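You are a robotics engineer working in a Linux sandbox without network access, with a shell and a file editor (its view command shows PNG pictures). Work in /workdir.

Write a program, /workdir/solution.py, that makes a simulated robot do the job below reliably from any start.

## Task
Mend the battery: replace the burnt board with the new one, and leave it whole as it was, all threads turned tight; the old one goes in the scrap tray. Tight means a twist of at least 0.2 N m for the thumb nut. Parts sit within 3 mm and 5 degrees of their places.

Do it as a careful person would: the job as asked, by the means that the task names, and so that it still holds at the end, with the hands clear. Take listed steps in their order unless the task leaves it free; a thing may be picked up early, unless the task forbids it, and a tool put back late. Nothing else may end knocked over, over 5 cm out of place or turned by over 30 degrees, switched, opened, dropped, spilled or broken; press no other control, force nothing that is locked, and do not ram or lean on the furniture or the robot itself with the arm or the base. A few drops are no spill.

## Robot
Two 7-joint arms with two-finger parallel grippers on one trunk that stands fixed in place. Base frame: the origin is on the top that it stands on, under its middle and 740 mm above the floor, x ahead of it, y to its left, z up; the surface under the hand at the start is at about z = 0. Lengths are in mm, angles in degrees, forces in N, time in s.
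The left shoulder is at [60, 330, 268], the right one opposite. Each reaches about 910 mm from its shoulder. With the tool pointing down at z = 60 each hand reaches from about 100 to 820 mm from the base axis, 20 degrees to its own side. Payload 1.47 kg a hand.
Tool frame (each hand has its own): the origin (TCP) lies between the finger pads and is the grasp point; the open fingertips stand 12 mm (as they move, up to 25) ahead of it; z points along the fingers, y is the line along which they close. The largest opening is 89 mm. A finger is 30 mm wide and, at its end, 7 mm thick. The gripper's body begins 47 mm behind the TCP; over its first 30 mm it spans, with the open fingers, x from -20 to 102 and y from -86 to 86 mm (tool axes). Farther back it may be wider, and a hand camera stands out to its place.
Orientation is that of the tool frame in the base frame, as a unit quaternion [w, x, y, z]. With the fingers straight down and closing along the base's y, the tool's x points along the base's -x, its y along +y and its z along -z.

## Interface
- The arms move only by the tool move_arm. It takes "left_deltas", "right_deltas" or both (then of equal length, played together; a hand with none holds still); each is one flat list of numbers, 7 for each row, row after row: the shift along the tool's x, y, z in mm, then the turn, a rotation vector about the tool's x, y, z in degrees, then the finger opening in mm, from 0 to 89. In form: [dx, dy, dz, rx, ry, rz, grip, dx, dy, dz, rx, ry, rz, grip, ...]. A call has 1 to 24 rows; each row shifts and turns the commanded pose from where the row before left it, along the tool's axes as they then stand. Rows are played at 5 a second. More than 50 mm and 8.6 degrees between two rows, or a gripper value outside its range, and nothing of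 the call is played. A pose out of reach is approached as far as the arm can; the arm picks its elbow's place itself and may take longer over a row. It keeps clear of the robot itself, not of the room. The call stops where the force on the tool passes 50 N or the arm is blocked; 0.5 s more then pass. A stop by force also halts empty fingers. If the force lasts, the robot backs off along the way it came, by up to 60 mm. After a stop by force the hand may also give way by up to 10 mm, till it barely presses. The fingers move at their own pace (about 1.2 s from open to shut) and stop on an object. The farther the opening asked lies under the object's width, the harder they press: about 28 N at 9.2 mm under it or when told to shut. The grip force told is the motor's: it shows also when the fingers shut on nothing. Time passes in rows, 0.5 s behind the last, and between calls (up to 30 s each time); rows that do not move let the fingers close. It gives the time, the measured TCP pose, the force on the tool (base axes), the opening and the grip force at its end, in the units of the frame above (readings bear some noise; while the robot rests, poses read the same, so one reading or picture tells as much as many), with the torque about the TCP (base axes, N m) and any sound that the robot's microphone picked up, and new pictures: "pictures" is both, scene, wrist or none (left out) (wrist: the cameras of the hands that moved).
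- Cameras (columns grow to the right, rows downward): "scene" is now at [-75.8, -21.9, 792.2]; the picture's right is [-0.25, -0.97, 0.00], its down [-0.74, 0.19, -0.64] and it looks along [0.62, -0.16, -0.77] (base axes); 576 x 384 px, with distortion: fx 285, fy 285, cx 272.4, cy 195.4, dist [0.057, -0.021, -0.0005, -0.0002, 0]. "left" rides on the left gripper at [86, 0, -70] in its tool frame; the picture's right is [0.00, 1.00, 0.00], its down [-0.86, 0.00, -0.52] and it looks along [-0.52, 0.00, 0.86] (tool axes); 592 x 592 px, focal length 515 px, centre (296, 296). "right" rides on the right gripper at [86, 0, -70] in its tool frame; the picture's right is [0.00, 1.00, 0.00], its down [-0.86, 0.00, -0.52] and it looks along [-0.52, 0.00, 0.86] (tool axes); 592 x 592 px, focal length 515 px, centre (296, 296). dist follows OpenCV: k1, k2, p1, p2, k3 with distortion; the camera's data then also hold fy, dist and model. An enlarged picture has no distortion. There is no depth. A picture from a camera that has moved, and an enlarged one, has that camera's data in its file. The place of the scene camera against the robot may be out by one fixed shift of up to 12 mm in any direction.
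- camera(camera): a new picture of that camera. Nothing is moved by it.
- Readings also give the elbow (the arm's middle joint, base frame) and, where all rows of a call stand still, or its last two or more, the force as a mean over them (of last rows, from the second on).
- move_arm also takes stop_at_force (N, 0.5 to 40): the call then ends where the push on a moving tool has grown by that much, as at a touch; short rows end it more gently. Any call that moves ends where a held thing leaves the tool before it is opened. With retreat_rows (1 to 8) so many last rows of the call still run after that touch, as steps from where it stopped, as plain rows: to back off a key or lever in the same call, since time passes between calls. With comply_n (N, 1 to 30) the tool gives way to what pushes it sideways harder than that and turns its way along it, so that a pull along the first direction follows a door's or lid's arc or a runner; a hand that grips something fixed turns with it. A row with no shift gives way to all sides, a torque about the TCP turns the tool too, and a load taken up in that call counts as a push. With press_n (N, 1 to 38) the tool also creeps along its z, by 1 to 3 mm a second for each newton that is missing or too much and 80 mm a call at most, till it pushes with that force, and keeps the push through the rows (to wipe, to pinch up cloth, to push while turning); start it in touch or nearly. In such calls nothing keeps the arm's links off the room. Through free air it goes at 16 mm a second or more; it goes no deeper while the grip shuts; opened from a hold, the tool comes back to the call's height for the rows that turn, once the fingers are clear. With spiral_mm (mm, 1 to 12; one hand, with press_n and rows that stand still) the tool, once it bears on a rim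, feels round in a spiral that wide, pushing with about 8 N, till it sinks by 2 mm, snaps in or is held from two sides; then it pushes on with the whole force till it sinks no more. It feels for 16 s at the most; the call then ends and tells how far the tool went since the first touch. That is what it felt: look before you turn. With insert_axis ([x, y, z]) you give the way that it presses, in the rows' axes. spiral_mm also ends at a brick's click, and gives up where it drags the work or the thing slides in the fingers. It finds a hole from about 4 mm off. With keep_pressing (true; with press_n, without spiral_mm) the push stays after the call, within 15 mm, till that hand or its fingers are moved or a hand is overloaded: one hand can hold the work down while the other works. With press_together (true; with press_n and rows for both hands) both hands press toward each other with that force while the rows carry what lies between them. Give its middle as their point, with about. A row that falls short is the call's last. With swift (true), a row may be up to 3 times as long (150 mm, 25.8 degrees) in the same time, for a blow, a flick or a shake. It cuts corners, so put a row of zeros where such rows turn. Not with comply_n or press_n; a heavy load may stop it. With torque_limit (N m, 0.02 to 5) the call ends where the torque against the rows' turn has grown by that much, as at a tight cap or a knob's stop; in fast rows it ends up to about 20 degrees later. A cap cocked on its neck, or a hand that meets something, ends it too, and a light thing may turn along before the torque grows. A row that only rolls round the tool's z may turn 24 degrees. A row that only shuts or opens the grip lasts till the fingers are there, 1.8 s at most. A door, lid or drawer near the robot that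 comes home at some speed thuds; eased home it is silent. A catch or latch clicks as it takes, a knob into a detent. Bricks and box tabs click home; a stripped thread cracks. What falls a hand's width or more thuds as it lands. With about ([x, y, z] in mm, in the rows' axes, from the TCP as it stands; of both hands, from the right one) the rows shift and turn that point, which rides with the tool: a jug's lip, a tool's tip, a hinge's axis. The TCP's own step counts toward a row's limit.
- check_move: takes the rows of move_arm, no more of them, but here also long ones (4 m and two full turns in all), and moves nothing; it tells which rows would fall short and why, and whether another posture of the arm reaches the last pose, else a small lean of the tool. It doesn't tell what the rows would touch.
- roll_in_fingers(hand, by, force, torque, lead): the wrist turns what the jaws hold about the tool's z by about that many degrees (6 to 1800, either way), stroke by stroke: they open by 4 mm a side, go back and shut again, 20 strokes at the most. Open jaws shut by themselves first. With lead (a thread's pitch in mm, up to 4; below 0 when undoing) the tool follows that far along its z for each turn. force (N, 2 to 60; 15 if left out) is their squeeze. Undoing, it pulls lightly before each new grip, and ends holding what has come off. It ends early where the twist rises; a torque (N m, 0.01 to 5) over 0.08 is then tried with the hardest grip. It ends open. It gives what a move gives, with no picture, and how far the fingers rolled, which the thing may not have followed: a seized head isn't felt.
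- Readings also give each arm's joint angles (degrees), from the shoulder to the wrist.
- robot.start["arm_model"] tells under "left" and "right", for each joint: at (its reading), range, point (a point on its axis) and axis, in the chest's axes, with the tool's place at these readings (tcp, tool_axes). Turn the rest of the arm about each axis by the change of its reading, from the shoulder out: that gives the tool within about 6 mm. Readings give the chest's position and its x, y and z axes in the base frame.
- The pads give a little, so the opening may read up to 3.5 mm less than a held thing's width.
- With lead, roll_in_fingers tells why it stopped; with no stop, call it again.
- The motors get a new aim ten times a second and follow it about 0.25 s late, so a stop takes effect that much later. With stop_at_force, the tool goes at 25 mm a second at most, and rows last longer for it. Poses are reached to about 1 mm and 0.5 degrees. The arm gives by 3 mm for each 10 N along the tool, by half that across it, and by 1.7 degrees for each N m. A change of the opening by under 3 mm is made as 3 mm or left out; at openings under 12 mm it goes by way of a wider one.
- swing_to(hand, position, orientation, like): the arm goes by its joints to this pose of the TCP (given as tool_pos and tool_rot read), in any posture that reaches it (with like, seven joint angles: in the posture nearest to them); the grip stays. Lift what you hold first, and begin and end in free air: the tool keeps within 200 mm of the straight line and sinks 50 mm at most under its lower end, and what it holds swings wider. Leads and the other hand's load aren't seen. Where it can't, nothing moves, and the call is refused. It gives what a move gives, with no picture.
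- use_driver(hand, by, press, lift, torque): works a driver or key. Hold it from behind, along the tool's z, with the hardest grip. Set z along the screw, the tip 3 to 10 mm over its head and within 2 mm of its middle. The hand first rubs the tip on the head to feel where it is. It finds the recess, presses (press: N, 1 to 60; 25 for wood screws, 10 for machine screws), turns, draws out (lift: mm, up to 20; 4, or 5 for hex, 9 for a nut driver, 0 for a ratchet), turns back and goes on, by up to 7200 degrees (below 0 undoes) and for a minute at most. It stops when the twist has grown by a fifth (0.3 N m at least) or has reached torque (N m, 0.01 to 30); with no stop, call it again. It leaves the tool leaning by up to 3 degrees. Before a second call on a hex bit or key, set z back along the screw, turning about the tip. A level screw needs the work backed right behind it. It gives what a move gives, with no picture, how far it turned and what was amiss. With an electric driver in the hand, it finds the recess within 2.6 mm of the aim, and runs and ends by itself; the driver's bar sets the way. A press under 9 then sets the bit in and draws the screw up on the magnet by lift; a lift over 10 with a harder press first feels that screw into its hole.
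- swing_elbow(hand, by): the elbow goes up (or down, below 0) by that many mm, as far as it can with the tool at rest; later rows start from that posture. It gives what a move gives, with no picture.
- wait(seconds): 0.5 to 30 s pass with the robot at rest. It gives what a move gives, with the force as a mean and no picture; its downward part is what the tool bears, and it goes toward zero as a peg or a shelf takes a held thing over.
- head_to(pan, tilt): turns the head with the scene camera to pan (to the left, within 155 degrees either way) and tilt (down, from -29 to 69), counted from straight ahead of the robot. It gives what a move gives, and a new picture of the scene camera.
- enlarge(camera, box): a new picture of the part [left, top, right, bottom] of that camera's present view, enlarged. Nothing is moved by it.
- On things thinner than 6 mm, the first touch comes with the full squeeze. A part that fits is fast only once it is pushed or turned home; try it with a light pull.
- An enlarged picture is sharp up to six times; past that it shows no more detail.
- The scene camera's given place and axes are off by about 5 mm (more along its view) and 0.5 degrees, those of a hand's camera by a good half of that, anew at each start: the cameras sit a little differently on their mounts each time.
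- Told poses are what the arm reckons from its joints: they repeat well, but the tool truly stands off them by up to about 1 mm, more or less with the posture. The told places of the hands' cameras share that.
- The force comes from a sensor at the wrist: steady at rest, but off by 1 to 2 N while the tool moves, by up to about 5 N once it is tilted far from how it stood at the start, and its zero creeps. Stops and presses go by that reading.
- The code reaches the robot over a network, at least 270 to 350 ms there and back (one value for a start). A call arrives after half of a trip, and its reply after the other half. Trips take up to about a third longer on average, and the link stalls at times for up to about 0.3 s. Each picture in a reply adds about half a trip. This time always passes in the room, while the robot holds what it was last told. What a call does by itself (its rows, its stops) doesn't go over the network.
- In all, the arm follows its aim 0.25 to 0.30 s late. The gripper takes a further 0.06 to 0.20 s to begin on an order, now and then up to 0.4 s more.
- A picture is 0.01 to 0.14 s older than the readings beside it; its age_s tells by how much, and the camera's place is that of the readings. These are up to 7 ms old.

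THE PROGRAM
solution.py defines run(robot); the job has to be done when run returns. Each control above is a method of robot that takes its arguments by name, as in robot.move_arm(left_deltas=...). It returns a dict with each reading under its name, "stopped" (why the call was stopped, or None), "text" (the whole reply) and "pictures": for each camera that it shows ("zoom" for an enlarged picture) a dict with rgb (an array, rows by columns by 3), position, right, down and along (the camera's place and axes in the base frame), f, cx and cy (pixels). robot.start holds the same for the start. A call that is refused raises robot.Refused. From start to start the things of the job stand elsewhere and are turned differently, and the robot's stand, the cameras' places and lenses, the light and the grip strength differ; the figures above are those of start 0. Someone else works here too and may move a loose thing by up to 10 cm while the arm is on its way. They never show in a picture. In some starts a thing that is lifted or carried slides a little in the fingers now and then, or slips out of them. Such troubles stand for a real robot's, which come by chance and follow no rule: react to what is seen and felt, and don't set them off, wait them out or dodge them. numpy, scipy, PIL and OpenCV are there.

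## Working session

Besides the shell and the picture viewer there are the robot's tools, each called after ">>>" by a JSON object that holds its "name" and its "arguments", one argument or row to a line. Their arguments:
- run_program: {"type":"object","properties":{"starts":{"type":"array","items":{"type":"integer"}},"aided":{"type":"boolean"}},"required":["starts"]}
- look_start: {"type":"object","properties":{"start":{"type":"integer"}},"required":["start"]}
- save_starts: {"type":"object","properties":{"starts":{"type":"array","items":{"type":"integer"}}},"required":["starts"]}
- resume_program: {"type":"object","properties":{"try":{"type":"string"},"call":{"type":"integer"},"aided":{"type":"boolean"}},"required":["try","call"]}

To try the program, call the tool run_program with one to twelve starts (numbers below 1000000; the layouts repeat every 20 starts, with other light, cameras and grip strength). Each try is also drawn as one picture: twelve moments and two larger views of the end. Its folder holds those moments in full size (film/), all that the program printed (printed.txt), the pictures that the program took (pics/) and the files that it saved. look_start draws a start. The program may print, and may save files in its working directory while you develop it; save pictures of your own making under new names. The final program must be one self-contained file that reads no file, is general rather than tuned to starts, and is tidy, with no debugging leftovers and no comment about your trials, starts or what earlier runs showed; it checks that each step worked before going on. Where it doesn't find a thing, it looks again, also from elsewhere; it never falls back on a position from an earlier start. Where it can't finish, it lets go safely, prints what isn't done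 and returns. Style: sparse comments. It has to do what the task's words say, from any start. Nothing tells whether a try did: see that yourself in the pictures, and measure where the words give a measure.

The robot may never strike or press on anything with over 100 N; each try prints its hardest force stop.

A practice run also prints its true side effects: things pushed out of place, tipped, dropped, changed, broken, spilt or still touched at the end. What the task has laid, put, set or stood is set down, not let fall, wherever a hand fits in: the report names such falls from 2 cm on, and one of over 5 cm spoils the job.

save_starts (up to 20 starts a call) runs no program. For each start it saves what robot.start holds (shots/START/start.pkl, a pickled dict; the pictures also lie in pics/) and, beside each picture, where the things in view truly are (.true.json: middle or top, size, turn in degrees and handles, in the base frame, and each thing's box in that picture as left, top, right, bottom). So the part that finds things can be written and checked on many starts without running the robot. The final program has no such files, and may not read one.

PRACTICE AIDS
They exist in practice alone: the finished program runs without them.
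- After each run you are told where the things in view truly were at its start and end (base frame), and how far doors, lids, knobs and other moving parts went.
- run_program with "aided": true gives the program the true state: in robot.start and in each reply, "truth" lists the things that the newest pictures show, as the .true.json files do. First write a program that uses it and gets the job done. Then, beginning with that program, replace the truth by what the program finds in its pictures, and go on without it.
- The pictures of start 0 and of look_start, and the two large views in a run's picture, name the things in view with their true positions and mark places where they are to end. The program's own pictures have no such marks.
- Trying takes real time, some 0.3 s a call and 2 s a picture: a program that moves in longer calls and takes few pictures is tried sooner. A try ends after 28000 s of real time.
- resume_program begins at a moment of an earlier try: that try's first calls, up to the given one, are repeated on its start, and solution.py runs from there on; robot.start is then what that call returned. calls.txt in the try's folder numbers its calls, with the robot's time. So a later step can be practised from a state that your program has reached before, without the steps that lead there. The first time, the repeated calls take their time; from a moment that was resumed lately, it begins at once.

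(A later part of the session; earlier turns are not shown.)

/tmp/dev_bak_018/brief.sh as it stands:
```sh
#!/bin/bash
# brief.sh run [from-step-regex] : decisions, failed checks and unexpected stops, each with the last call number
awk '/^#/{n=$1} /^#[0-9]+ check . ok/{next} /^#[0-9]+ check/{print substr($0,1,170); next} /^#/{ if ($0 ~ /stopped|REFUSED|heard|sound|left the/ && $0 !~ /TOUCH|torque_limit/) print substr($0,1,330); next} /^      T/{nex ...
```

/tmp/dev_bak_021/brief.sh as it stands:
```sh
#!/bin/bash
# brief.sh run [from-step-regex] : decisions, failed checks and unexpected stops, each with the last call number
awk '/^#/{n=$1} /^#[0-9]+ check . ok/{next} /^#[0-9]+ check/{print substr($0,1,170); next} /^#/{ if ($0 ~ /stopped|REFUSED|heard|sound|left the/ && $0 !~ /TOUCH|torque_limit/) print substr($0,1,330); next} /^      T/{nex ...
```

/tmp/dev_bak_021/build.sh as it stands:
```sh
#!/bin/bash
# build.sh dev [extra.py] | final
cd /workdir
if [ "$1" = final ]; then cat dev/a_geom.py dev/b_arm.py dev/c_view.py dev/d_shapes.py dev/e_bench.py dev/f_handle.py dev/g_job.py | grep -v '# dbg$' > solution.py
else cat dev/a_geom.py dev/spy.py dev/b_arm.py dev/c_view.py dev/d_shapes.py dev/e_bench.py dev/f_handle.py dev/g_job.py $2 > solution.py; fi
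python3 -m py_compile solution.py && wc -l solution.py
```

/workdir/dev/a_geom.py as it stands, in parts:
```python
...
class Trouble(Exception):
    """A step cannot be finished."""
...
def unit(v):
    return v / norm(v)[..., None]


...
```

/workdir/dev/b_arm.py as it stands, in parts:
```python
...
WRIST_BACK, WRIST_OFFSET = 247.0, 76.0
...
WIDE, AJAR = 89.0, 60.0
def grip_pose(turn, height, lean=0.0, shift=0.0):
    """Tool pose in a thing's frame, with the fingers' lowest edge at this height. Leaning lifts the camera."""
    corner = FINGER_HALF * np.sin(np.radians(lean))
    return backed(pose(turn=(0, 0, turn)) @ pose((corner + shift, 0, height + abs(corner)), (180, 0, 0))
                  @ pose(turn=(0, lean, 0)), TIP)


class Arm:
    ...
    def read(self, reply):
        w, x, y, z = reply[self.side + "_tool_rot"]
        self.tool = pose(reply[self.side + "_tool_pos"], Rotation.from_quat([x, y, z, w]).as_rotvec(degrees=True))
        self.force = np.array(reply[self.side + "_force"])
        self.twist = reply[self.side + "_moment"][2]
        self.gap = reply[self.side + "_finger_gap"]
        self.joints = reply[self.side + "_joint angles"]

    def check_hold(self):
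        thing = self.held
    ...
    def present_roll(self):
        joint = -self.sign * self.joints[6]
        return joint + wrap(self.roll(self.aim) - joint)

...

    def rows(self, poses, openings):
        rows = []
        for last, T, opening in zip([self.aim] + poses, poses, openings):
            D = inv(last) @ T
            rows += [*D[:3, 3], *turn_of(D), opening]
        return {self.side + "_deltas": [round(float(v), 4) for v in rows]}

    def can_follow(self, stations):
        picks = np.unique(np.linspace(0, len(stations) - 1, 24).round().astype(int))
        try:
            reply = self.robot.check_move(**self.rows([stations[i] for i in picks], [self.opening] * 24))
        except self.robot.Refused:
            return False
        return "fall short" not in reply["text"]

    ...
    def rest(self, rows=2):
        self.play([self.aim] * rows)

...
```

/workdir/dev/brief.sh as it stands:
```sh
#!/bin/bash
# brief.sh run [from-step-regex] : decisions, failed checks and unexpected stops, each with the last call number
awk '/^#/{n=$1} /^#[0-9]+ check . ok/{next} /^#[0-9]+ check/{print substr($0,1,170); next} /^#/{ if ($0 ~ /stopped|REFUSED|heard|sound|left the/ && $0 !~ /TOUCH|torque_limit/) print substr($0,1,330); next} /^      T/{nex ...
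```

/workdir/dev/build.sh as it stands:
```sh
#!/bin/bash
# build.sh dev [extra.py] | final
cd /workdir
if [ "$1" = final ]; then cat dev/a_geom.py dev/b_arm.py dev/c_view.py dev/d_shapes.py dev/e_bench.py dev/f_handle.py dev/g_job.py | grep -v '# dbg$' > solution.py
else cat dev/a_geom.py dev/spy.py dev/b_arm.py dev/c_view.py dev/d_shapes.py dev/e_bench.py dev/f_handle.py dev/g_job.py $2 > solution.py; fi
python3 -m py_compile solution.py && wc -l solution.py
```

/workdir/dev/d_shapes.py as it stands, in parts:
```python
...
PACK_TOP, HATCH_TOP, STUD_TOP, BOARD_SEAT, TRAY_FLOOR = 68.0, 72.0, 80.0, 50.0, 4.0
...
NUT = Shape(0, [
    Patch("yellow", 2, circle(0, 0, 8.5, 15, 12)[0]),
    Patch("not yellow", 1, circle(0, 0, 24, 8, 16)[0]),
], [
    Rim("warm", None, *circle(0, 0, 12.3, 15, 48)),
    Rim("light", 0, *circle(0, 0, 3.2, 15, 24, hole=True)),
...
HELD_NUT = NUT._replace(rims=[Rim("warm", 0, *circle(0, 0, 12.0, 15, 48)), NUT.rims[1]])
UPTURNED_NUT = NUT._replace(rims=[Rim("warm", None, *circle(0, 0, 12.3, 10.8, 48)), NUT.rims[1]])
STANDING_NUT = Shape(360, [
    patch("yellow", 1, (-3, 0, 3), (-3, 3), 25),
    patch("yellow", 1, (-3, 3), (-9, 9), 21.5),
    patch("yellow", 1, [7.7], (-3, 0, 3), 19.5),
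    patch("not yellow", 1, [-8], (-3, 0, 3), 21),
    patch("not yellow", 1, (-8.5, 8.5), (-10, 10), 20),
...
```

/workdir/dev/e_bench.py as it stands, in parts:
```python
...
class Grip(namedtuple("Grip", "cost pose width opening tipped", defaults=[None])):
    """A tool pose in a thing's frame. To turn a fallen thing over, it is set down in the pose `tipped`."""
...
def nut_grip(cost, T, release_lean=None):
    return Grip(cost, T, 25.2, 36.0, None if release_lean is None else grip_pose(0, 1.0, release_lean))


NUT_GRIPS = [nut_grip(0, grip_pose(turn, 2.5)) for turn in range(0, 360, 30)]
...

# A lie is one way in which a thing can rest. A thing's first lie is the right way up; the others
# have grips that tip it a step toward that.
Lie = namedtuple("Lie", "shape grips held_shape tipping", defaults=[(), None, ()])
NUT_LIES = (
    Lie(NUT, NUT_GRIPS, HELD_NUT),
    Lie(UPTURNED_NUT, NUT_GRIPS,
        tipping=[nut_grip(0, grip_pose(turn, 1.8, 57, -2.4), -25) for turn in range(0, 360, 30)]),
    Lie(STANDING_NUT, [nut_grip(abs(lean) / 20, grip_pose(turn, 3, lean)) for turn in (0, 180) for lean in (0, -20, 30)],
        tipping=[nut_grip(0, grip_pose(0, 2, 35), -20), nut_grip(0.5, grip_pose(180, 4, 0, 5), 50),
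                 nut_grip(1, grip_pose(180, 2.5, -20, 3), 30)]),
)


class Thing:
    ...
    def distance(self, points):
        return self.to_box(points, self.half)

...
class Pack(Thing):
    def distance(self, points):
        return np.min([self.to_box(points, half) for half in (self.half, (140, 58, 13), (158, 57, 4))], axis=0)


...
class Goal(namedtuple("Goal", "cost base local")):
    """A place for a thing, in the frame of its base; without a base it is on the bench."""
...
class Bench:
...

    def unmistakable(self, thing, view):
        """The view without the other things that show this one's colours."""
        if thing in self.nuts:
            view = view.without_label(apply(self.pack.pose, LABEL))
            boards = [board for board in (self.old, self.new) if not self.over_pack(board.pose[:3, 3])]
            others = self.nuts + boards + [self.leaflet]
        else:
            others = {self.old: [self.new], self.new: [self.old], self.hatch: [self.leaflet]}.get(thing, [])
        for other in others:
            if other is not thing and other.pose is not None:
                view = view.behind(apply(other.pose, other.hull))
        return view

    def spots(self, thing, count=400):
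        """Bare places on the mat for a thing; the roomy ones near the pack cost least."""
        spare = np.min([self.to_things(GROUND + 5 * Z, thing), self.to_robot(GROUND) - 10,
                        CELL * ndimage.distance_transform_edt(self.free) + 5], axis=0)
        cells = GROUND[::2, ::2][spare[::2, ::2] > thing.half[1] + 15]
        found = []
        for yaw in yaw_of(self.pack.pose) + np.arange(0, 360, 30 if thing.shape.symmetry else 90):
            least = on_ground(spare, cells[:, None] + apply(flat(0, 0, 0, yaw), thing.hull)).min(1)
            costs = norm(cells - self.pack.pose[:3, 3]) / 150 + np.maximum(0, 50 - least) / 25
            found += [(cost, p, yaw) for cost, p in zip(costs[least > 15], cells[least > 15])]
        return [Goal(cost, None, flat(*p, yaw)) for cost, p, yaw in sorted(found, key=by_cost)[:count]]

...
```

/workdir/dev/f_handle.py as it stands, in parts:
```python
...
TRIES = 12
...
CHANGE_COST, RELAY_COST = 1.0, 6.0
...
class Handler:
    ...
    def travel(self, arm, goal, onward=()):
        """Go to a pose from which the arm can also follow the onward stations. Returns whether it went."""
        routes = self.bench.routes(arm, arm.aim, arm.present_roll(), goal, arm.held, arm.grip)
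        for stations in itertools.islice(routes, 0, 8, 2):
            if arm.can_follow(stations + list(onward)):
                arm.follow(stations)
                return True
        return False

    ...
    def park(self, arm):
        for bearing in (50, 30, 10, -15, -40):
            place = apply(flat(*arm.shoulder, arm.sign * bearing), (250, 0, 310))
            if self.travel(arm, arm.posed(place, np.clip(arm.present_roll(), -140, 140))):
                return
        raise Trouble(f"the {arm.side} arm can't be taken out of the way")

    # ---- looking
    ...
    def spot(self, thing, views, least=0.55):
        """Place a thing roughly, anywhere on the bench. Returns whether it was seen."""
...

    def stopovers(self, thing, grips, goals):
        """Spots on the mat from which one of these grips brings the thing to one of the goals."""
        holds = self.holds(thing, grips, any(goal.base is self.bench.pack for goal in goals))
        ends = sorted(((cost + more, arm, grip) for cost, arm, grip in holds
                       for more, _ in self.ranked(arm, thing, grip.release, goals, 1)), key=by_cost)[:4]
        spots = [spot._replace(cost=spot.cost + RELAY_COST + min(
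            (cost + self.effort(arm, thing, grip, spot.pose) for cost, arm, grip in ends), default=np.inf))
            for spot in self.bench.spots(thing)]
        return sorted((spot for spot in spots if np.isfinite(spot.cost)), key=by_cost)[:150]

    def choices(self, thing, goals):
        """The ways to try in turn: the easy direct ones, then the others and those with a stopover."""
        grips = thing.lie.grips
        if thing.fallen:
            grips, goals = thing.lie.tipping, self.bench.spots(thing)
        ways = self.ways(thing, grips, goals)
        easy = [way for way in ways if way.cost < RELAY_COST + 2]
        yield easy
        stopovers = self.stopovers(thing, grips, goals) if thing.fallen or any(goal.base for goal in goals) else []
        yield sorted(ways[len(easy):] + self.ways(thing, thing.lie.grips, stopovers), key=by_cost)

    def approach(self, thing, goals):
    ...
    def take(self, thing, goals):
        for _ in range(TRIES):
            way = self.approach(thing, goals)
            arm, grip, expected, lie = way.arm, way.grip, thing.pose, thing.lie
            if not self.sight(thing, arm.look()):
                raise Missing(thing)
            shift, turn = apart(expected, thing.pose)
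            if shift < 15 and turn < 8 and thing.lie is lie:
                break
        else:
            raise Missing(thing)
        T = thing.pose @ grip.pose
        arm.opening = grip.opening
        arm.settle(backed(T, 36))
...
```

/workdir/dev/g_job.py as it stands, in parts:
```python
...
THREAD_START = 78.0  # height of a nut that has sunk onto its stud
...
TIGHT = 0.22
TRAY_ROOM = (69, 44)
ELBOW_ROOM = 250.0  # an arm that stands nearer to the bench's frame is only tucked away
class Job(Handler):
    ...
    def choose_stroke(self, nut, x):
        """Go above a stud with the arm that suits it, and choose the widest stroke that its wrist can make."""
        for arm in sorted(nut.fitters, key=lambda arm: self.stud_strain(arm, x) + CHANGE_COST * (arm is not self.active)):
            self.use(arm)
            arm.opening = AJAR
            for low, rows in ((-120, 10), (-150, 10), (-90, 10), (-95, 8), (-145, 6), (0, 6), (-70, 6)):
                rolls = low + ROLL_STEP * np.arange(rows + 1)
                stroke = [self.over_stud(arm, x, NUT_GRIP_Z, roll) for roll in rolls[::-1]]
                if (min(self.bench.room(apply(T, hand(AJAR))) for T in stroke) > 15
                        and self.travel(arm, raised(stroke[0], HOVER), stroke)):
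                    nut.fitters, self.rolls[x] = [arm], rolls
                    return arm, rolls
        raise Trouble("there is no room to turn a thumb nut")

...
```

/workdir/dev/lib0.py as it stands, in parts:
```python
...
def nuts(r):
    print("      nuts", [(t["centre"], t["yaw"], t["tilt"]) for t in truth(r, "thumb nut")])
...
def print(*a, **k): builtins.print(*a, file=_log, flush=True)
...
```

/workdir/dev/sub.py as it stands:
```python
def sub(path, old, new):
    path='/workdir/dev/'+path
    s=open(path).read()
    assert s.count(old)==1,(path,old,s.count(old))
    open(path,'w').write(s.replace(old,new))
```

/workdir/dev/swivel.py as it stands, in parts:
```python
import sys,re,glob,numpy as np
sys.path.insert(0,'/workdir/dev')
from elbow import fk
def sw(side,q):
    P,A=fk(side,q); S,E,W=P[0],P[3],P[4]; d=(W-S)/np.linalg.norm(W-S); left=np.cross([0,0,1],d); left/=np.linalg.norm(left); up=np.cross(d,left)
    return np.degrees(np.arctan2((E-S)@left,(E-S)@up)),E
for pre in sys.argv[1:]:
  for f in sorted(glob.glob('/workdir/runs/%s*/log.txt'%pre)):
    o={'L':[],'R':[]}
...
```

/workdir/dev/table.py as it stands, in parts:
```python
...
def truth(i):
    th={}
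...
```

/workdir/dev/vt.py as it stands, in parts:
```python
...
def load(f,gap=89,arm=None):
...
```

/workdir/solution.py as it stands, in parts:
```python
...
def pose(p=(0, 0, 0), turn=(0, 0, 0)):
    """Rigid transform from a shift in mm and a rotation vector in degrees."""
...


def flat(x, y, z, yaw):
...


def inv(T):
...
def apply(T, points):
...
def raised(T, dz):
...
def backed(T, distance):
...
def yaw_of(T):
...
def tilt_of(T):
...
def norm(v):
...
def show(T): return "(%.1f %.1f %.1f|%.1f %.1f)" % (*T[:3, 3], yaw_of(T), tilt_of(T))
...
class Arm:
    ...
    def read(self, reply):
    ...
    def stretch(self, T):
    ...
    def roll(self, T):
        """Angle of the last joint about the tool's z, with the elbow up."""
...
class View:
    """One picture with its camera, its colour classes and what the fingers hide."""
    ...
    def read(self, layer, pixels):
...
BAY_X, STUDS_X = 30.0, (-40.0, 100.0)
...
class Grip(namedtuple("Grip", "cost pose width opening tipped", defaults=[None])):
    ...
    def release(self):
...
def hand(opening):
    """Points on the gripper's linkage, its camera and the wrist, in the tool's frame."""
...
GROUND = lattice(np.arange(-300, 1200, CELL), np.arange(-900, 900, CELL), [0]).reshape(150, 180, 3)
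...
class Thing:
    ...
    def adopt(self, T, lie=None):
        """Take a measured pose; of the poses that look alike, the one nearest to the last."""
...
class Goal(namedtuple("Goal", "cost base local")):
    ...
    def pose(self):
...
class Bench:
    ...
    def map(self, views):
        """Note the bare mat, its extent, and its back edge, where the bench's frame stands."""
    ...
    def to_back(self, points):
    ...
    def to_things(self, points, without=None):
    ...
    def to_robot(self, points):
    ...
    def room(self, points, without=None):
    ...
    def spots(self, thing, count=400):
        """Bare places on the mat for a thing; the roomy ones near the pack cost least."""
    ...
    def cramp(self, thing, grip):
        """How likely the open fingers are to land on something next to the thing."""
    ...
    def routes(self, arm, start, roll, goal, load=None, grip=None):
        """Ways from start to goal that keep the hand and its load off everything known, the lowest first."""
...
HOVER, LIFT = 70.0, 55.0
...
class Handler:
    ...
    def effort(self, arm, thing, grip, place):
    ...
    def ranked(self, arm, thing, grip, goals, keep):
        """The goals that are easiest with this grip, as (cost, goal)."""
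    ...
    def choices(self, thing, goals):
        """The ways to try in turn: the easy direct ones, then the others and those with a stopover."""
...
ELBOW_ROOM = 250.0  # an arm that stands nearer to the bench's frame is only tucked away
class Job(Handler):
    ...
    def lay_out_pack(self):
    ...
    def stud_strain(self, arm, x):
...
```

```bash
cd /workdir; cat > dev/mc.py <<'E'
"""offline planner Monte-Carlo for dropped nuts"""
import sys,pickle,os,time
os.chdir('/workdir/tmp'); exec(compile(open('/workdir/solution.py').read(),'/workdir/solution.py','exec'))
sys.path.insert(0,'/workdir/dev'); from table import truth
log=lambda *a: None
def setup(i):
    class R:
        start=pickle.load(open(f'/workdir/shots/{i}/start.pkl','rb')); Refused=KeyError
    j=Job(R); b=j.bench; th=truth(i)
    th.setdefault('new board',dict(centre=(170,464),yaw=20)); th.setdefault('scrap tray',dict(centre=(250,-420),yaw=-90)); th.setdefault('leaflet',dict(centre=(730,205),yaw=0))
    for t,n in ((b.pack,'scooter pack'),(b.tray,'scrap tray'),(b.new,'new board'),(b.leaflet,'leaflet')): t.pose=flat(*th[n]['centre'][:2],0,th[n]['yaw'])
    p=R.start['pictures']; b.map([View(p[a.side],a) for a in j.arms]+[View(p['scene'])]); j.lay_out_pack()
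    b.back=470
    loc=apply(inv(b.pack.pose),GROUND); b.free|=(b.to_things(GROUND)>10)&(b.to_robot(GROUND)>0)&(norm(loc)<380)&(loc[...,1]>-330)&(loc[...,1]<200)
    j.workers=[a for a in j.arms if b.to_back(a.shoulder)>ELBOW_ROOM] or j.arms
    for t in b.things: t.fitters=j.workers
    st=np.array([[j.stud_strain(a,x) for x in STUDS_X] for a in j.workers]); j.active=j.workers[int(np.argmin(st.sum(1)))]
    return j,b
def pick(j,thing,goals):
    b=j.bench
    for ws in j.choices(thing,goals):
        for a in dict.fromkeys(w.arm for w in ws):
            for w in [w for w in ws if w.arm is a][:20]:
                f=thing.pose@w.grip.pose; l=w.goal.pose@w.grip.release.pose
                if next(b.routes(a,raised(f,LIFT),a.roll(f),backed(l,HOVER),thing,w.grip),None): return w
def desc(w): return '%s %.1f grip %.0f/%.0f -> %s'%(w.arm.side[0],w.cost,yaw_of(w.grip.pose),tilt_of(w.grip.pose)*np.sign(w.grip.pose[2,0]),show(w.goal.pose))
if __name__=='__main__':
    j,b=setup(7); nut=b.nuts[0]; nut.adopt(flat(337.2,104.4,0,90.6),nut.lies[2]); j.active=j.arms[0]
    sp=b.spots(nut); print(len(sp),sorted({tuple(s.pose[:2,3].astype(int).tolist()) for s in sp}))
    for a in j.arms:
        for g in nut.lie.tipping:
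            T=nut.pose@g.pose
            print(a.side,show(T),'eff %.1f cramp %.1f roll %.0f str %.0f room %.0f'%(j.effort(a,nut,g,nut.pose),b.cramp(nut,g),a.roll(T),a.stretch(T),b.room(apply(T,hand(36.)),nut)),[round(c,1) for c,_ in j.ranked(a,nut,g.release,sp,2)])
    print(desc(pick(j,nut,sp)))
E
python3 dev/mc.py
```

```text
400 [(60, -180), (60, -160), (60, -140), (80, -180), (80, -160), (80, -140), (80, -120), (100, -200), (100, -180), (100, -160), (100, -140), (100, -120), (100, -100), (120, -200), (120, -180), (120, -160), (120, -140), (120, -120), (120, -100), (120, -80), (120, -60), (140, -200), (140, -180), (140, -160), (140, -140), (140, -120), (140, -100), (140, -80), (140, -60), (140, -40), (140, -20), (140, 0), (140, 20), (140, 40), (140, 60)]
left (337.3 99.0 30.7|90.6 35.0) eff inf cramp 0.0 roll -140 str 398 room -2 [np.float64(2.1), np.float64(2.3)]
left (337.3 99.4 28.5|-89.4 0.0) eff inf cramp 0.0 roll 50 str 285 room -3 [np.float64(2.0), np.float64(2.3)]
left (337.3 98.2 30.7|-89.4 20.0) eff inf cramp 0.0 roll 42 str 348 room -3 [np.float64(1.1), np.float64(1.1)]
right (337.3 99.0 30.7|90.6 35.0) eff inf cramp 0.0 roll -53 str 337 room -2 [np.float64(2.0), np.float64(2.0)]
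right (337.3 99.4 28.5|-89.4 0.0) eff inf cramp 0.0 roll 147 str 435 room -3 [np.float64(2.4), np.float64(2.4)]
right (337.3 98.2 30.7|-89.4 20.0) eff inf cramp 0.0 roll 138 str 370 room -3 [np.float64(1.2), np.float64(1.6)]
l 13.3 grip 0/0 -> (100.0 -140.0 0.0|-150.0 0.0)
```

```bash
cd /workdir; cat > tmp/t.py <<'E'
import sys; sys.path.insert(0,'/workdir/dev')
from mc import *
j,b=setup(7); nut=b.nuts[0]; nut.adopt(flat(337.2,104.4,0,90.6),nut.lies[2])
T=nut.pose@nut.lie.tipping[1].pose; P=apply(T,hand(36.))
for t in b.things:
    d=t.distance(P); print(t.name,show(t.pose),d.min().round(),P[d.argmin()].round())
E
python3 tmp/t.py
```

```text
pack (260.0 -90.0 0.0|-90.0 0.0) -3.0 [303.  24.  76.]
scrap tray (214.0 -356.0 0.0|-96.0 0.0) 284.0 [303.  -3.  76.]
leaflet (509.0 -139.0 0.0|-82.0 0.0) 12.0 [404.  80.  76.]
hatch (260.0 -120.0 68.0|-90.0 0.0) 32.0 [303.  -3.  76.]
burnt board (260.0 -120.0 50.0|-90.0 0.0) 72.0 [303.  -3.  76.]
new board (197.0 135.0 0.0|133.0 0.0) 63.0 [299. 119.  54.]
thumb nut (337.2 104.4 0.0|90.6 0.0) 46.0 [375. 120.  54.]
thumb nut (260.0 -190.0 72.0|-90.0 0.0) 177.0 [303.  -3.  76.]
```

```bash
cd /workdir; cp -r dev /tmp/dev_bak_024; cat > tmp/t.py <<'E'
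import sys; sys.path.insert(0,'/workdir/dev')
from mc import *
from multiprocessing import Pool
def one(i):
    j,b=setup(i); rng=np.random.default_rng(i); out=[]; act=j.active; stats=[]
    nut=b.nuts[0]; t0=time.time()
    for k in range(int(sys.argv[1])):
        j.active=act; j.lay_out_pack(); nut.lie=nut.lies[0]; nut.failures=[]
        while 1:
            p=apply(b.pack.pose,(rng.uniform(-200,220),rng.uniform(-190,190),0))
            if b.to_things(p+3*Z,nut)>14 and b.to_robot(p)>25 and b.to_things(p+20*Z,nut)>14: break
        lie=k%3; nut.adopt(flat(*p,rng.uniform(-180,180)),nut.lies[lie]); x=STUDS_X[k%2]
        goals=[Goal(0,b.pack,flat(x,0,THREAD_START,yaw)) for yaw in range(0,360,30)]
        nut.fitters=[min(j.workers,key=lambda a:j.stud_strain(a,x))]
        steps=[]; first=show(nut.pose)
        for n in range(7):
            w=pick(j,nut,goals)
            if not w: steps.append('NOWAY'); break
            steps.append(desc(w)); j.active=w.arm
            if w.goals is goals: break
            if w.grip.tipped is not None:
                T=w.goal.pose@w.grip.tipped@inv(w.grip.pose)
                if nut.lie is nut.lies[2]: nut.adopt(w.goal.pose,nut.lies[0])
                else: nut.adopt(flat(*w.goal.pose[:3,3],np.degrees(np.arctan2(-T[1,2],-T[0,2]))),nut.lies[2])
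            else: nut.adopt(w.goal.pose,nut.lie)
        else: steps.append('LOOP')
        stats.append((lie,len(steps),steps[-1] in('NOWAY','LOOP')))
        if stats[-1][2]: out.append('  S%d lie %d %s loc %s rob %.0f: %s'%(i,lie,first,apply(inv(b.pack.pose),p)[:2].round(),b.to_robot(p),' ; '.join(steps)))
    s=np.array(stats,float)
    return 'S%d fails %d/%d steps %s %.0fs\n'%(i,s[:,2].sum(),len(s),[round(float(s[s[:,0]==l,1].mean()),1) for l in range(3)],time.time()-t0)+'\n'.join(out)
if __name__=='__main__':
    with Pool(4) as p:
        for r in p.imap(one,map(int,sys.argv[2:])): print(r.rstrip())
E
nproc; OMP_NUM_THREADS=1 timeout 550 python3 tmp/t.py 18 0 1 2 6 7 11 17 19
```

```text
2
S0 fails 6/18 steps [1.0, 2.7, 1.3] 29s
  S0 lie 2 (594.8 47.2 0.0|15.7 0.0) loc [55. 87.] rob 532: NOWAY
  S0 lie 2 (567.4 -116.1 0.0|-27.8 0.0) loc [ 27. -76.] rob 486: NOWAY
  S0 lie 2 (674.5 -142.4 0.0|-161.3 0.0) loc [ 134. -102.] rob 577: NOWAY
  S0 lie 0 (729.4 -62.7 0.0|-0.0 0.0) loc [189. -23.] rob 656: NOWAY
  S0 lie 1 (738.6 -55.2 0.0|-0.0 0.0) loc [199. -15.] rob 667: NOWAY
  S0 lie 2 (648.5 40.2 0.0|155.5 0.0) loc [108.  80.] rob 585: NOWAY
S1 fails 3/18 steps [1.0, 3.2, 2.5] 70s
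  S1 lie 2 (31.0 93.7 0.0|169.2 0.0) loc [ -84. -129.] rob 34: l 16.9 grip 180/30 -> (300.0 -140.0 0.0|90.0 0.0) ; l 2.1 grip 180/0 -> (-20.0 140.0 0.0|-30.0 0.0) ; NOWAY
  S1 lie 2 (294.0 -59.4 0.0|33.5 0.0) loc [ 69. 134.] rob 235: l 12.8 grip 180/30 -> (300.0 -140.0 0.0|90.0 0.0) ; l 2.1 grip 180/0 -> (-20.0 140.0 0.0|-30.0 0.0) ; NOWAY
  S1 lie 0 (1.0 129.6 0.0|-0.0 0.0) loc [-120. -159.] rob 65: NOWAY
S2 fails 1/18 steps [1.2, 3.3, 2.3] 74s
  S2 lie 0 (408.7 -54.6 0.0|-0.0 0.0) loc [ 15. 149.] rob 347: NOWAY
S6 fails 2/18 steps [1.0, 2.7, 2.3] 28s
  S6 lie 1 (659.7 -64.6 0.0|0.0 0.0) loc [-100.  105.] rob 591: NOWAY
  S6 lie 2 (628.3 -66.9 0.0|117.9 0.0) loc [-68. 107.] rob 561: NOWAY
S7 fails 7/18 steps [1.0, 2.7, 1.8] 87s
  S7 lie 2 (175.8 -17.3 0.0|-88.2 0.0) loc [-73. -84.] rob 112: NOWAY
  S7 lie 2 (333.0 29.2 0.0|-107.8 0.0) loc [-119.   73.] rob 269: NOWAY
  S7 lie 2 (127.1 -25.7 0.0|113.9 0.0) loc [ -64. -133.] rob 65: l 6.4 grip 180/0 -> (60.0 -160.0 0.0|-150.0 0.0) ; NOWAY
  S7 lie 2 (79.6 -205.6 0.0|-46.0 0.0) loc [ 116. -180.] rob 61: l 8.9 grip 180/0 -> (60.0 -160.0 0.0|-150.0 0.0) ; NOWAY
  S7 lie 1 (360.8 -108.0 0.0|-0.0 0.0) loc [ 18. 101.] rob 309: NOWAY
  S7 lie 2 (356.1 107.8 0.0|111.8 0.0) loc [-198.   96.] rob 305: l 13.6 grip 0/0 -> (100.0 -140.0 0.0|-150.0 0.0) ; l 2.2 grip 0/35 -> (60.0 -140.0 0.0|0.0 0.0) ; NOWAY
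  S7 lie 0 (75.4 -232.4 0.0|-0.0 0.0) loc [ 142. -185.] rob 34: NOWAY
S11 fails 3/18 steps [1.2, 3.2, 2.5] 75s
  S11 lie 0 (380.4 244.8 0.0|0.0 0.0) loc [ 15. 120.] rob 266: NOWAY
  S11 lie 1 (374.8 361.2 0.0|-0.0 0.0) loc [-101.  115.] rob 251: NOWAY
  S11 lie 0 (76.8 421.0 0.0|0.0 0.0) loc [-161. -183.] rob 27: NOWAY
S17 fails 5/18 steps [1.0, 3.0, 1.3] 54s
  S17 lie 2 (157.7 -158.3 0.0|-108.4 0.0) loc [  18. -102.] rob 132: NOWAY
  S17 lie 0 (74.2 -155.7 0.0|0.0 0.0) loc [  16. -186.] rob 108: NOWAY
  S17 lie 2 (336.5 -7.5 0.0|6.8 0.0) loc [-132.   76.] rob 272: NOWAY
  S17 lie 2 (307.0 33.2 0.0|141.2 0.0) loc [-173.   47.] rob 244: NOWAY
  S17 lie 2 (157.2 -2.3 0.0|-101.1 0.0) loc [-138. -103.] rob 92: NOWAY
S19 fails 5/18 steps [1.5, 2.3, 2.7] 80s
  S19 lie 1 (366.8 -41.6 0.0|-0.0 0.0) loc [102. 107.] rob 304: NOWAY
  S19 lie 2 (385.7 205.8 0.0|-0.3 0.0) loc [-146.  126.] rob 283: r 14.2 grip 0/30 -> (80.0 140.0 0.0|180.0 0.0) ; r 2.1 grip 0/35 -> (60.0 140.0 0.0|0.0 0.0) ; NOWAY
  S19 lie 2 (94.2 189.8 0.0|49.6 0.0) loc [-130. -166.] rob 79: r 8.8 grip 180/0 -> (60.0 140.0 0.0|-150.0 0.0) ; NOWAY
  S19 lie 0 (390.8 6.3 0.0|-0.0 0.0) loc [ 54. 131.] rob 326: NOWAY
  S19 lie 1 (401.5 97.2 0.0|-0.0 0.0) loc [-37. 142.] rob 348: NOWAY
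```

```bash
cd /workdir/dev; python3 - <<'E'
from sub import sub
sub('e_bench.py','''# A lie is one way in which a thing can rest. A thing's first lie is the right way up; the others
# have grips that tip it a step toward that.
Lie = namedtuple("Lie", "shape grips held_shape tipping", defaults=[(), None, ()])
NUT_LIES = (
    Lie(NUT, NUT_GRIPS, HELD_NUT),
    Lie(UPTURNED_NUT, NUT_GRIPS,
        tipping=[nut_grip(0, grip_pose(turn, 1.8, 57, -2.4), -25) for turn in range(0, 360, 30)]),
    Lie(STANDING_NUT, [nut_grip(abs(lean) / 20, grip_pose(turn, 3, lean)) for turn in (0, 180) for lean in (0, -20, 30)],
        tipping=[nut_grip(0, grip_pose(0, 2, 35), -20), nut_grip(0.5, grip_pose(180, 4, 0, 5), 50),
                 nut_grip(1, grip_pose(180, 2.5, -20, 3), 30)]),
)
''','''# A lie is one way in which a thing can rest. Its grips take a thing to its place, or, if it has fallen
# over, tip it a step toward the first lie. The spare grips only fetch it out of a tight corner.
Lie = namedtuple("Lie", "shape grips held_shape spare_grips", defaults=[(), None, []])
LEANING_GRIPS = [nut_grip(lean / 15, grip_pose(turn, 2, lean)) for turn in range(0, 360, 30) for lean in (20, 40)]
NUT_LIES = (
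    Lie(NUT, NUT_GRIPS, HELD_NUT, NUT_GRIPS + LEANING_GRIPS),
    Lie(UPTURNED_NUT, [nut_grip(0, grip_pose(turn, 1.8, 57, -2.4), -25) for turn in range(0, 360, 30)],
        spare_grips=NUT_GRIPS + LEANING_GRIPS),
    Lie(STANDING_NUT, [nut_grip(0, grip_pose(0, 2, 35), -20), nut_grip(0.5, grip_pose(180, 4, 0, 5), 50),
                       nut_grip(1, grip_pose(180, 2.5, -20, 3), 30)],
        spare_grips=[Grip(abs(lean) / 20, pose(2.2 * X) @ grip_pose(turn, 6, lean), width, width + 11)
                     for turn, width in ((0, 25.2), (180, 25.2), (90, 14.5), (270, 14.5))
                     for lean in (0, -20, 20, 40)]),
)
''')
sub('e_bench.py','''            costs = norm(cells - self.pack.pose[:3, 3]) / 150 + np.maximum(0, 50 - least) / 25
''','''            costs = norm(cells - self.pack.pose[:3, 3]) / 150 + np.maximum(0, wanted - least) / 25
''')
sub('e_bench.py','''        found = []
        for yaw in yaw_of(self.pack.pose)''','''        found, wanted = [], 100 if thing.fallen else 50
        for yaw in yaw_of(self.pack.pose)''')
sub('f_handle.py','''        grips = thing.lie.grips
        if thing.fallen:
            grips, goals = thing.lie.tipping, self.bench.spots(thing)
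        ways = self.ways(thing, grips, goals)
        easy = [way for way in ways if way.cost < RELAY_COST + 2]
        yield easy
        stopovers = self.stopovers(thing, grips, goals) if thing.fallen or any(goal.base for goal in goals) else []
        yield sorted(ways[len(easy):] + self.ways(thing, thing.lie.grips, stopovers), key=by_cost)
''','''        grips = thing.lie.grips
        if thing.fallen:
            goals = [spot for spot in self.bench.spots(thing, 800) if self.handy(thing, spot)]
        ways = self.ways(thing, grips, goals)
        easy = [way for way in ways if way.cost < RELAY_COST + 2]
        yield easy
        relays = self.ways(thing, thing.lie.spare_grips or grips, self.stopovers(thing, grips, goals))
        yield sorted(ways[len(easy):] + relays, key=by_cost)
''')
sub('f_handle.py','''    def stopovers(self, thing, grips, goals):''','''    def handy(self, thing, spot):
        """Whether the thing, once upright at this spot, is easy to take again."""
        return any(self.effort(arm, thing, grip, spot.pose) < 1
                   for arm in self.workers for grip in thing.lies[0].grips[::3])

    def stopovers(self, thing, grips, goals):''')
E
grep -n "tipping\|lie.grips" *.py | grep -v "^p[0-9]"; cd ..; dev/build.sh dev;  OMP_NUM_THREADS=1 timeout 570 python3 tmp/t.py 18 0 1 6 7 11 17
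```

```text
f_handle.py:137:        levels = [0.0] + [BOARD_SEAT, PACK_TOP + 2, STUD_TOP] * bool(thing.lie.grips)
f_handle.py:239:        grips = thing.lie.grips
mc.py:31:        for g in nut.lie.tipping:
1609 solution.py
S0 fails 1/18 steps [1.2, 3.2, 2.3] 95s
  S0 lie 2 (648.5 40.2 0.0|155.5 0.0) loc [108.  80.] rob 585: NOWAY
S1 fails 0/18 steps [1.2, 3.7, 3.0] 176s
S6 fails 1/18 steps [1.0, 3.2, 2.3] 91s
  S6 lie 2 (757.8 -33.2 0.0|107.9 0.0) loc [-198.   73.] rob 693: NOWAY
S7 fails 0/18 steps [1.2, 3.2, 2.5] 144s
S11 fails 0/18 steps [1.5, 3.5, 2.3] 112s
S17 fails 1/18 steps [1.2, 3.3, 2.5] 115s
  S17 lie 2 (336.5 -7.5 0.0|6.8 0.0) loc [-132.   76.] rob 272: NOWAY
```

```bash
cd /workdir/dev; python3 - <<'E'
from sub import sub
sub('e_bench.py','defaults=[(), None, []])','defaults=[(), None, ()])')
sub('e_bench.py','pose(2.2 * X) @ grip_pose(turn, 6, lean), width, width + 11)','pose(2 * X) @ grip_pose(turn, 3, lean), width, width + 11)')
sub('e_bench.py','''    def unmistakable(self''','''    def lies_aside(self, thing):
        points = apply(thing.pose, thing.hull)
        return (not thing.fallen and points[:, 2].max() < 2 * thing.half[2] + 2
                and self.to_things(points, thing).min() > 20)

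    def unmistakable(self''')
sub('f_handle.py','''        for _ in range(TRIES):
            try:
                final = goals or''','''        for _ in range(TRIES):
            if not goals and self.bench.lies_aside(thing):
                return
            try:
                final = goals or''')
sub('b_arm.py','''        self.joints = reply[self.side + "_joint angles"]
''','''        self.joints = reply[self.side + "_joint angles"]
        self.elbow = np.array(reply[self.side + "_elbow"])
''')
sub('b_arm.py','''    def rows(self, poses, openings):''','''    def lift_elbow(self):
        """The elbow wanders aside as the hand turns; bring it back up."""
        across = unit(np.cross(Z, backed(self.tool, WRIST_BACK)[:3, 3] - self.shoulder))
        if abs((self.elbow - self.shoulder) @ across) > 100:
            with contextlib.suppress(self.robot.Refused):
                self.read(self.robot.swing_elbow(hand=self.side, by=300))

    def rows(self, poses, openings):''')
sub('f_handle.py','''        routes = self.bench.routes(arm, arm.aim, arm.present_roll(), goal, arm.held, arm.grip)
''','''        arm.lift_elbow()
        routes = self.bench.routes(arm, arm.aim, arm.present_roll(), goal, arm.held, arm.grip)
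''')
sub('f_handle.py','''np.clip(arm.present_roll(), -140, 140))):
                return
        raise Trouble(f"the {arm.side} arm can't''','''np.clip(arm.present_roll(), -140, 140))):
                arm.lift_elbow()
                return
        raise Trouble(f"the {arm.side} arm can't''')
sub('g_job.py','''            for low, rows in ((-120, 10), (-150, 10), (-90, 10), (-95, 8), (-145, 6), (0, 6), (-70, 6)):
''','''            for low, rows in STROKES:
''')
sub('g_job.py','''                if (min(self.bench.room(apply(T, hand(AJAR))) for T in stroke) > 15
                        and self.travel(arm, raised(stroke[0], HOVER), stroke)):
''','''                above = [raised(T, HOVER + THREAD_START - HATCH_TOP) for T in stroke]
                if (min(self.bench.room(apply(T, hand(AJAR))) for T in stroke) > 15
                        and self.travel(arm, above[0], stroke) and arm.can_follow(above)):
''')
sub('g_job.py','''TRAY_ROOM =''','''STROKES = ((-120, 10), (-150, 10), (-90, 10), (-95, 8), (-150, 8), (-45, 8), (-70, 6), (-145, 6), (0, 6))  # roll, rows
TRAY_ROOM =''')
E
sed -i 's/nut.lie.tipping/nut.lie.grips/' mc.py; cd ..; dev/build.sh dev
```

```text
1628 solution.py
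```

>>> {"name": "run_program", "arguments": {
  "starts": [111,107,100],
  "aided": true
}}

```text
start 111: the program ran to its end; ended at 809 s after 397 calls; force stops 0; side effects: none; picture: runs/025_start111/film.png
truly, at the start (base frame, mm): service hatch middle [260.0, 230.0, 79.0], turned -90.0 degrees; thumb nut middle [260.0, 300.0, 79.0], turned -90.0 degrees; thumb nut middle [260.0, 160.0, 79.0], turned -90.0 degrees; scrap top [164.0, -11.0, 4.0], turned -116.0 degrees; scrap tray middle [164.0, -11.0, 15.0], turned -116.0 degrees; scooter pack middle [260.0, 260.0, 44.0], turned -90.0 degrees; leaflet middle [512.0, 282.0, 133.0], turned -92.0 degrees
truly, at the end (base frame, mm): service hatch middle [260.0, 230.0, 78.0], turned -90.0 degrees; thumb nut middle [261.0, 301.0, 79.0], turned -108.0 degrees; thumb nut middle [260.0, 161.0, 79.0], turned 7.0 degrees; burnt board middle [162.0, -13.0, 12.0], turned -116.0 degrees; scrap top [164.0, -11.0, 4.0], turned -116.0 degrees; scooter pack middle [261.0, 261.0, 44.0], turned -90.0 degrees; leaflet middle [512.0, 282.0, 133.0], turned -92.0 degrees; scrap tray middle [164.0, -11.0, 15.0], turned -116.0 degrees
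The new board is in, the pack is closed with both nuts tight, and the burnt board is in the tray.

start 107: the program ran to its end; ended at 362 s after 150 calls; force stops 0; side effects: none; picture: runs/025_start107/film.png
truly, at the start (base frame, mm): new board middle [197.0, 135.0, 8.0], turned 133.0 degrees; service hatch middle [260.0, -120.0, 79.0], turned -90.0 degrees; thumb nut middle [260.0, -50.0, 79.0], turned -90.0 degrees; thumb nut middle [260.0, -190.0, 79.0], turned -90.0 degrees; scrap top [214.0, -356.0, 4.0], turned -96.0 degrees; leaflet middle [509.0, -139.0, 133.0], turned -82.0 degrees; scrap tray middle [214.0, -356.0, 15.0], turned -96.0 degrees; scooter pack middle [260.0, -90.0, 44.0], turned -90.0 degrees
truly, at the end (base frame, mm): new board middle [197.0, 135.0, 8.0], turned 133.0 degrees; service hatch middle [355.0, -81.0, 11.0], turned -90.0 degrees; thumb nut middle [361.0, 121.0, 8.0], turned 42.0 degrees; thumb nut middle [361.0, -299.0, 8.0], turned -107.0 degrees; burnt board middle [260.0, -121.0, 58.0], turned -90.0 degrees; scrap top [214.0, -356.0, 4.0], turned -96.0 degrees; scooter pack middle [260.0, -91.0, 44.0], turned -90.0 degrees; leaflet middle [509.0, -139.0, 133.0], turned -83.0 degrees; scrap tray middle [214.0, -356.0, 15.0], turned -96.0 degrees
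Stopped: no hand can bring the hatch to its place. Not done: take off the hatch; put the burnt board in the scrap tray; fit the new board; fit the hatch; screw a thumb nut on tight; screw a thumb nut on tight; check the closed pack.

start 100: the program ran to its end; ended at 682 s after 300 calls; force stops 0; side effects: none; picture: runs/025_start100/film.png
truly, at the start (base frame, mm): new board middle [386.0, -210.0, 8.0], turned 16.0 degrees; service hatch middle [570.0, -40.0, 79.0], turned 0.0 degrees; thumb nut middle [500.0, -40.0, 79.0], turned 0.0 degrees; thumb nut middle [640.0, -40.0, 79.0], turned 0.0 degrees; scrap top [873.0, -109.0, 4.0], turned 27.0 degrees; scooter pack middle [540.0, -40.0, 44.0], turned 0.0 degrees; leaflet middle [661.0, 206.0, 133.0], turned -16.0 degrees
truly, at the end (base frame, mm): service hatch middle [571.0, -39.0, 78.0], turned 0.0 degrees; thumb nut middle [500.0, -39.0, 79.0], turned -147.0 degrees; thumb nut middle [640.0, -39.0, 79.0], turned -158.0 degrees; burnt board middle [873.0, -109.0, 12.0], turned 27.0 degrees; scrap top [873.0, -109.0, 4.0], turned 27.0 degrees; scooter pack middle [540.0, -39.0, 44.0], turned 0.0 degrees; leaflet middle [661.0, 206.0, 133.0], turned -16.0 degrees; scrap tray middle [873.0, -109.0, 15.0], turned 27.0 degrees
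The new board is in, the pack is closed with both nuts tight, and the burnt board is in the tray.
```

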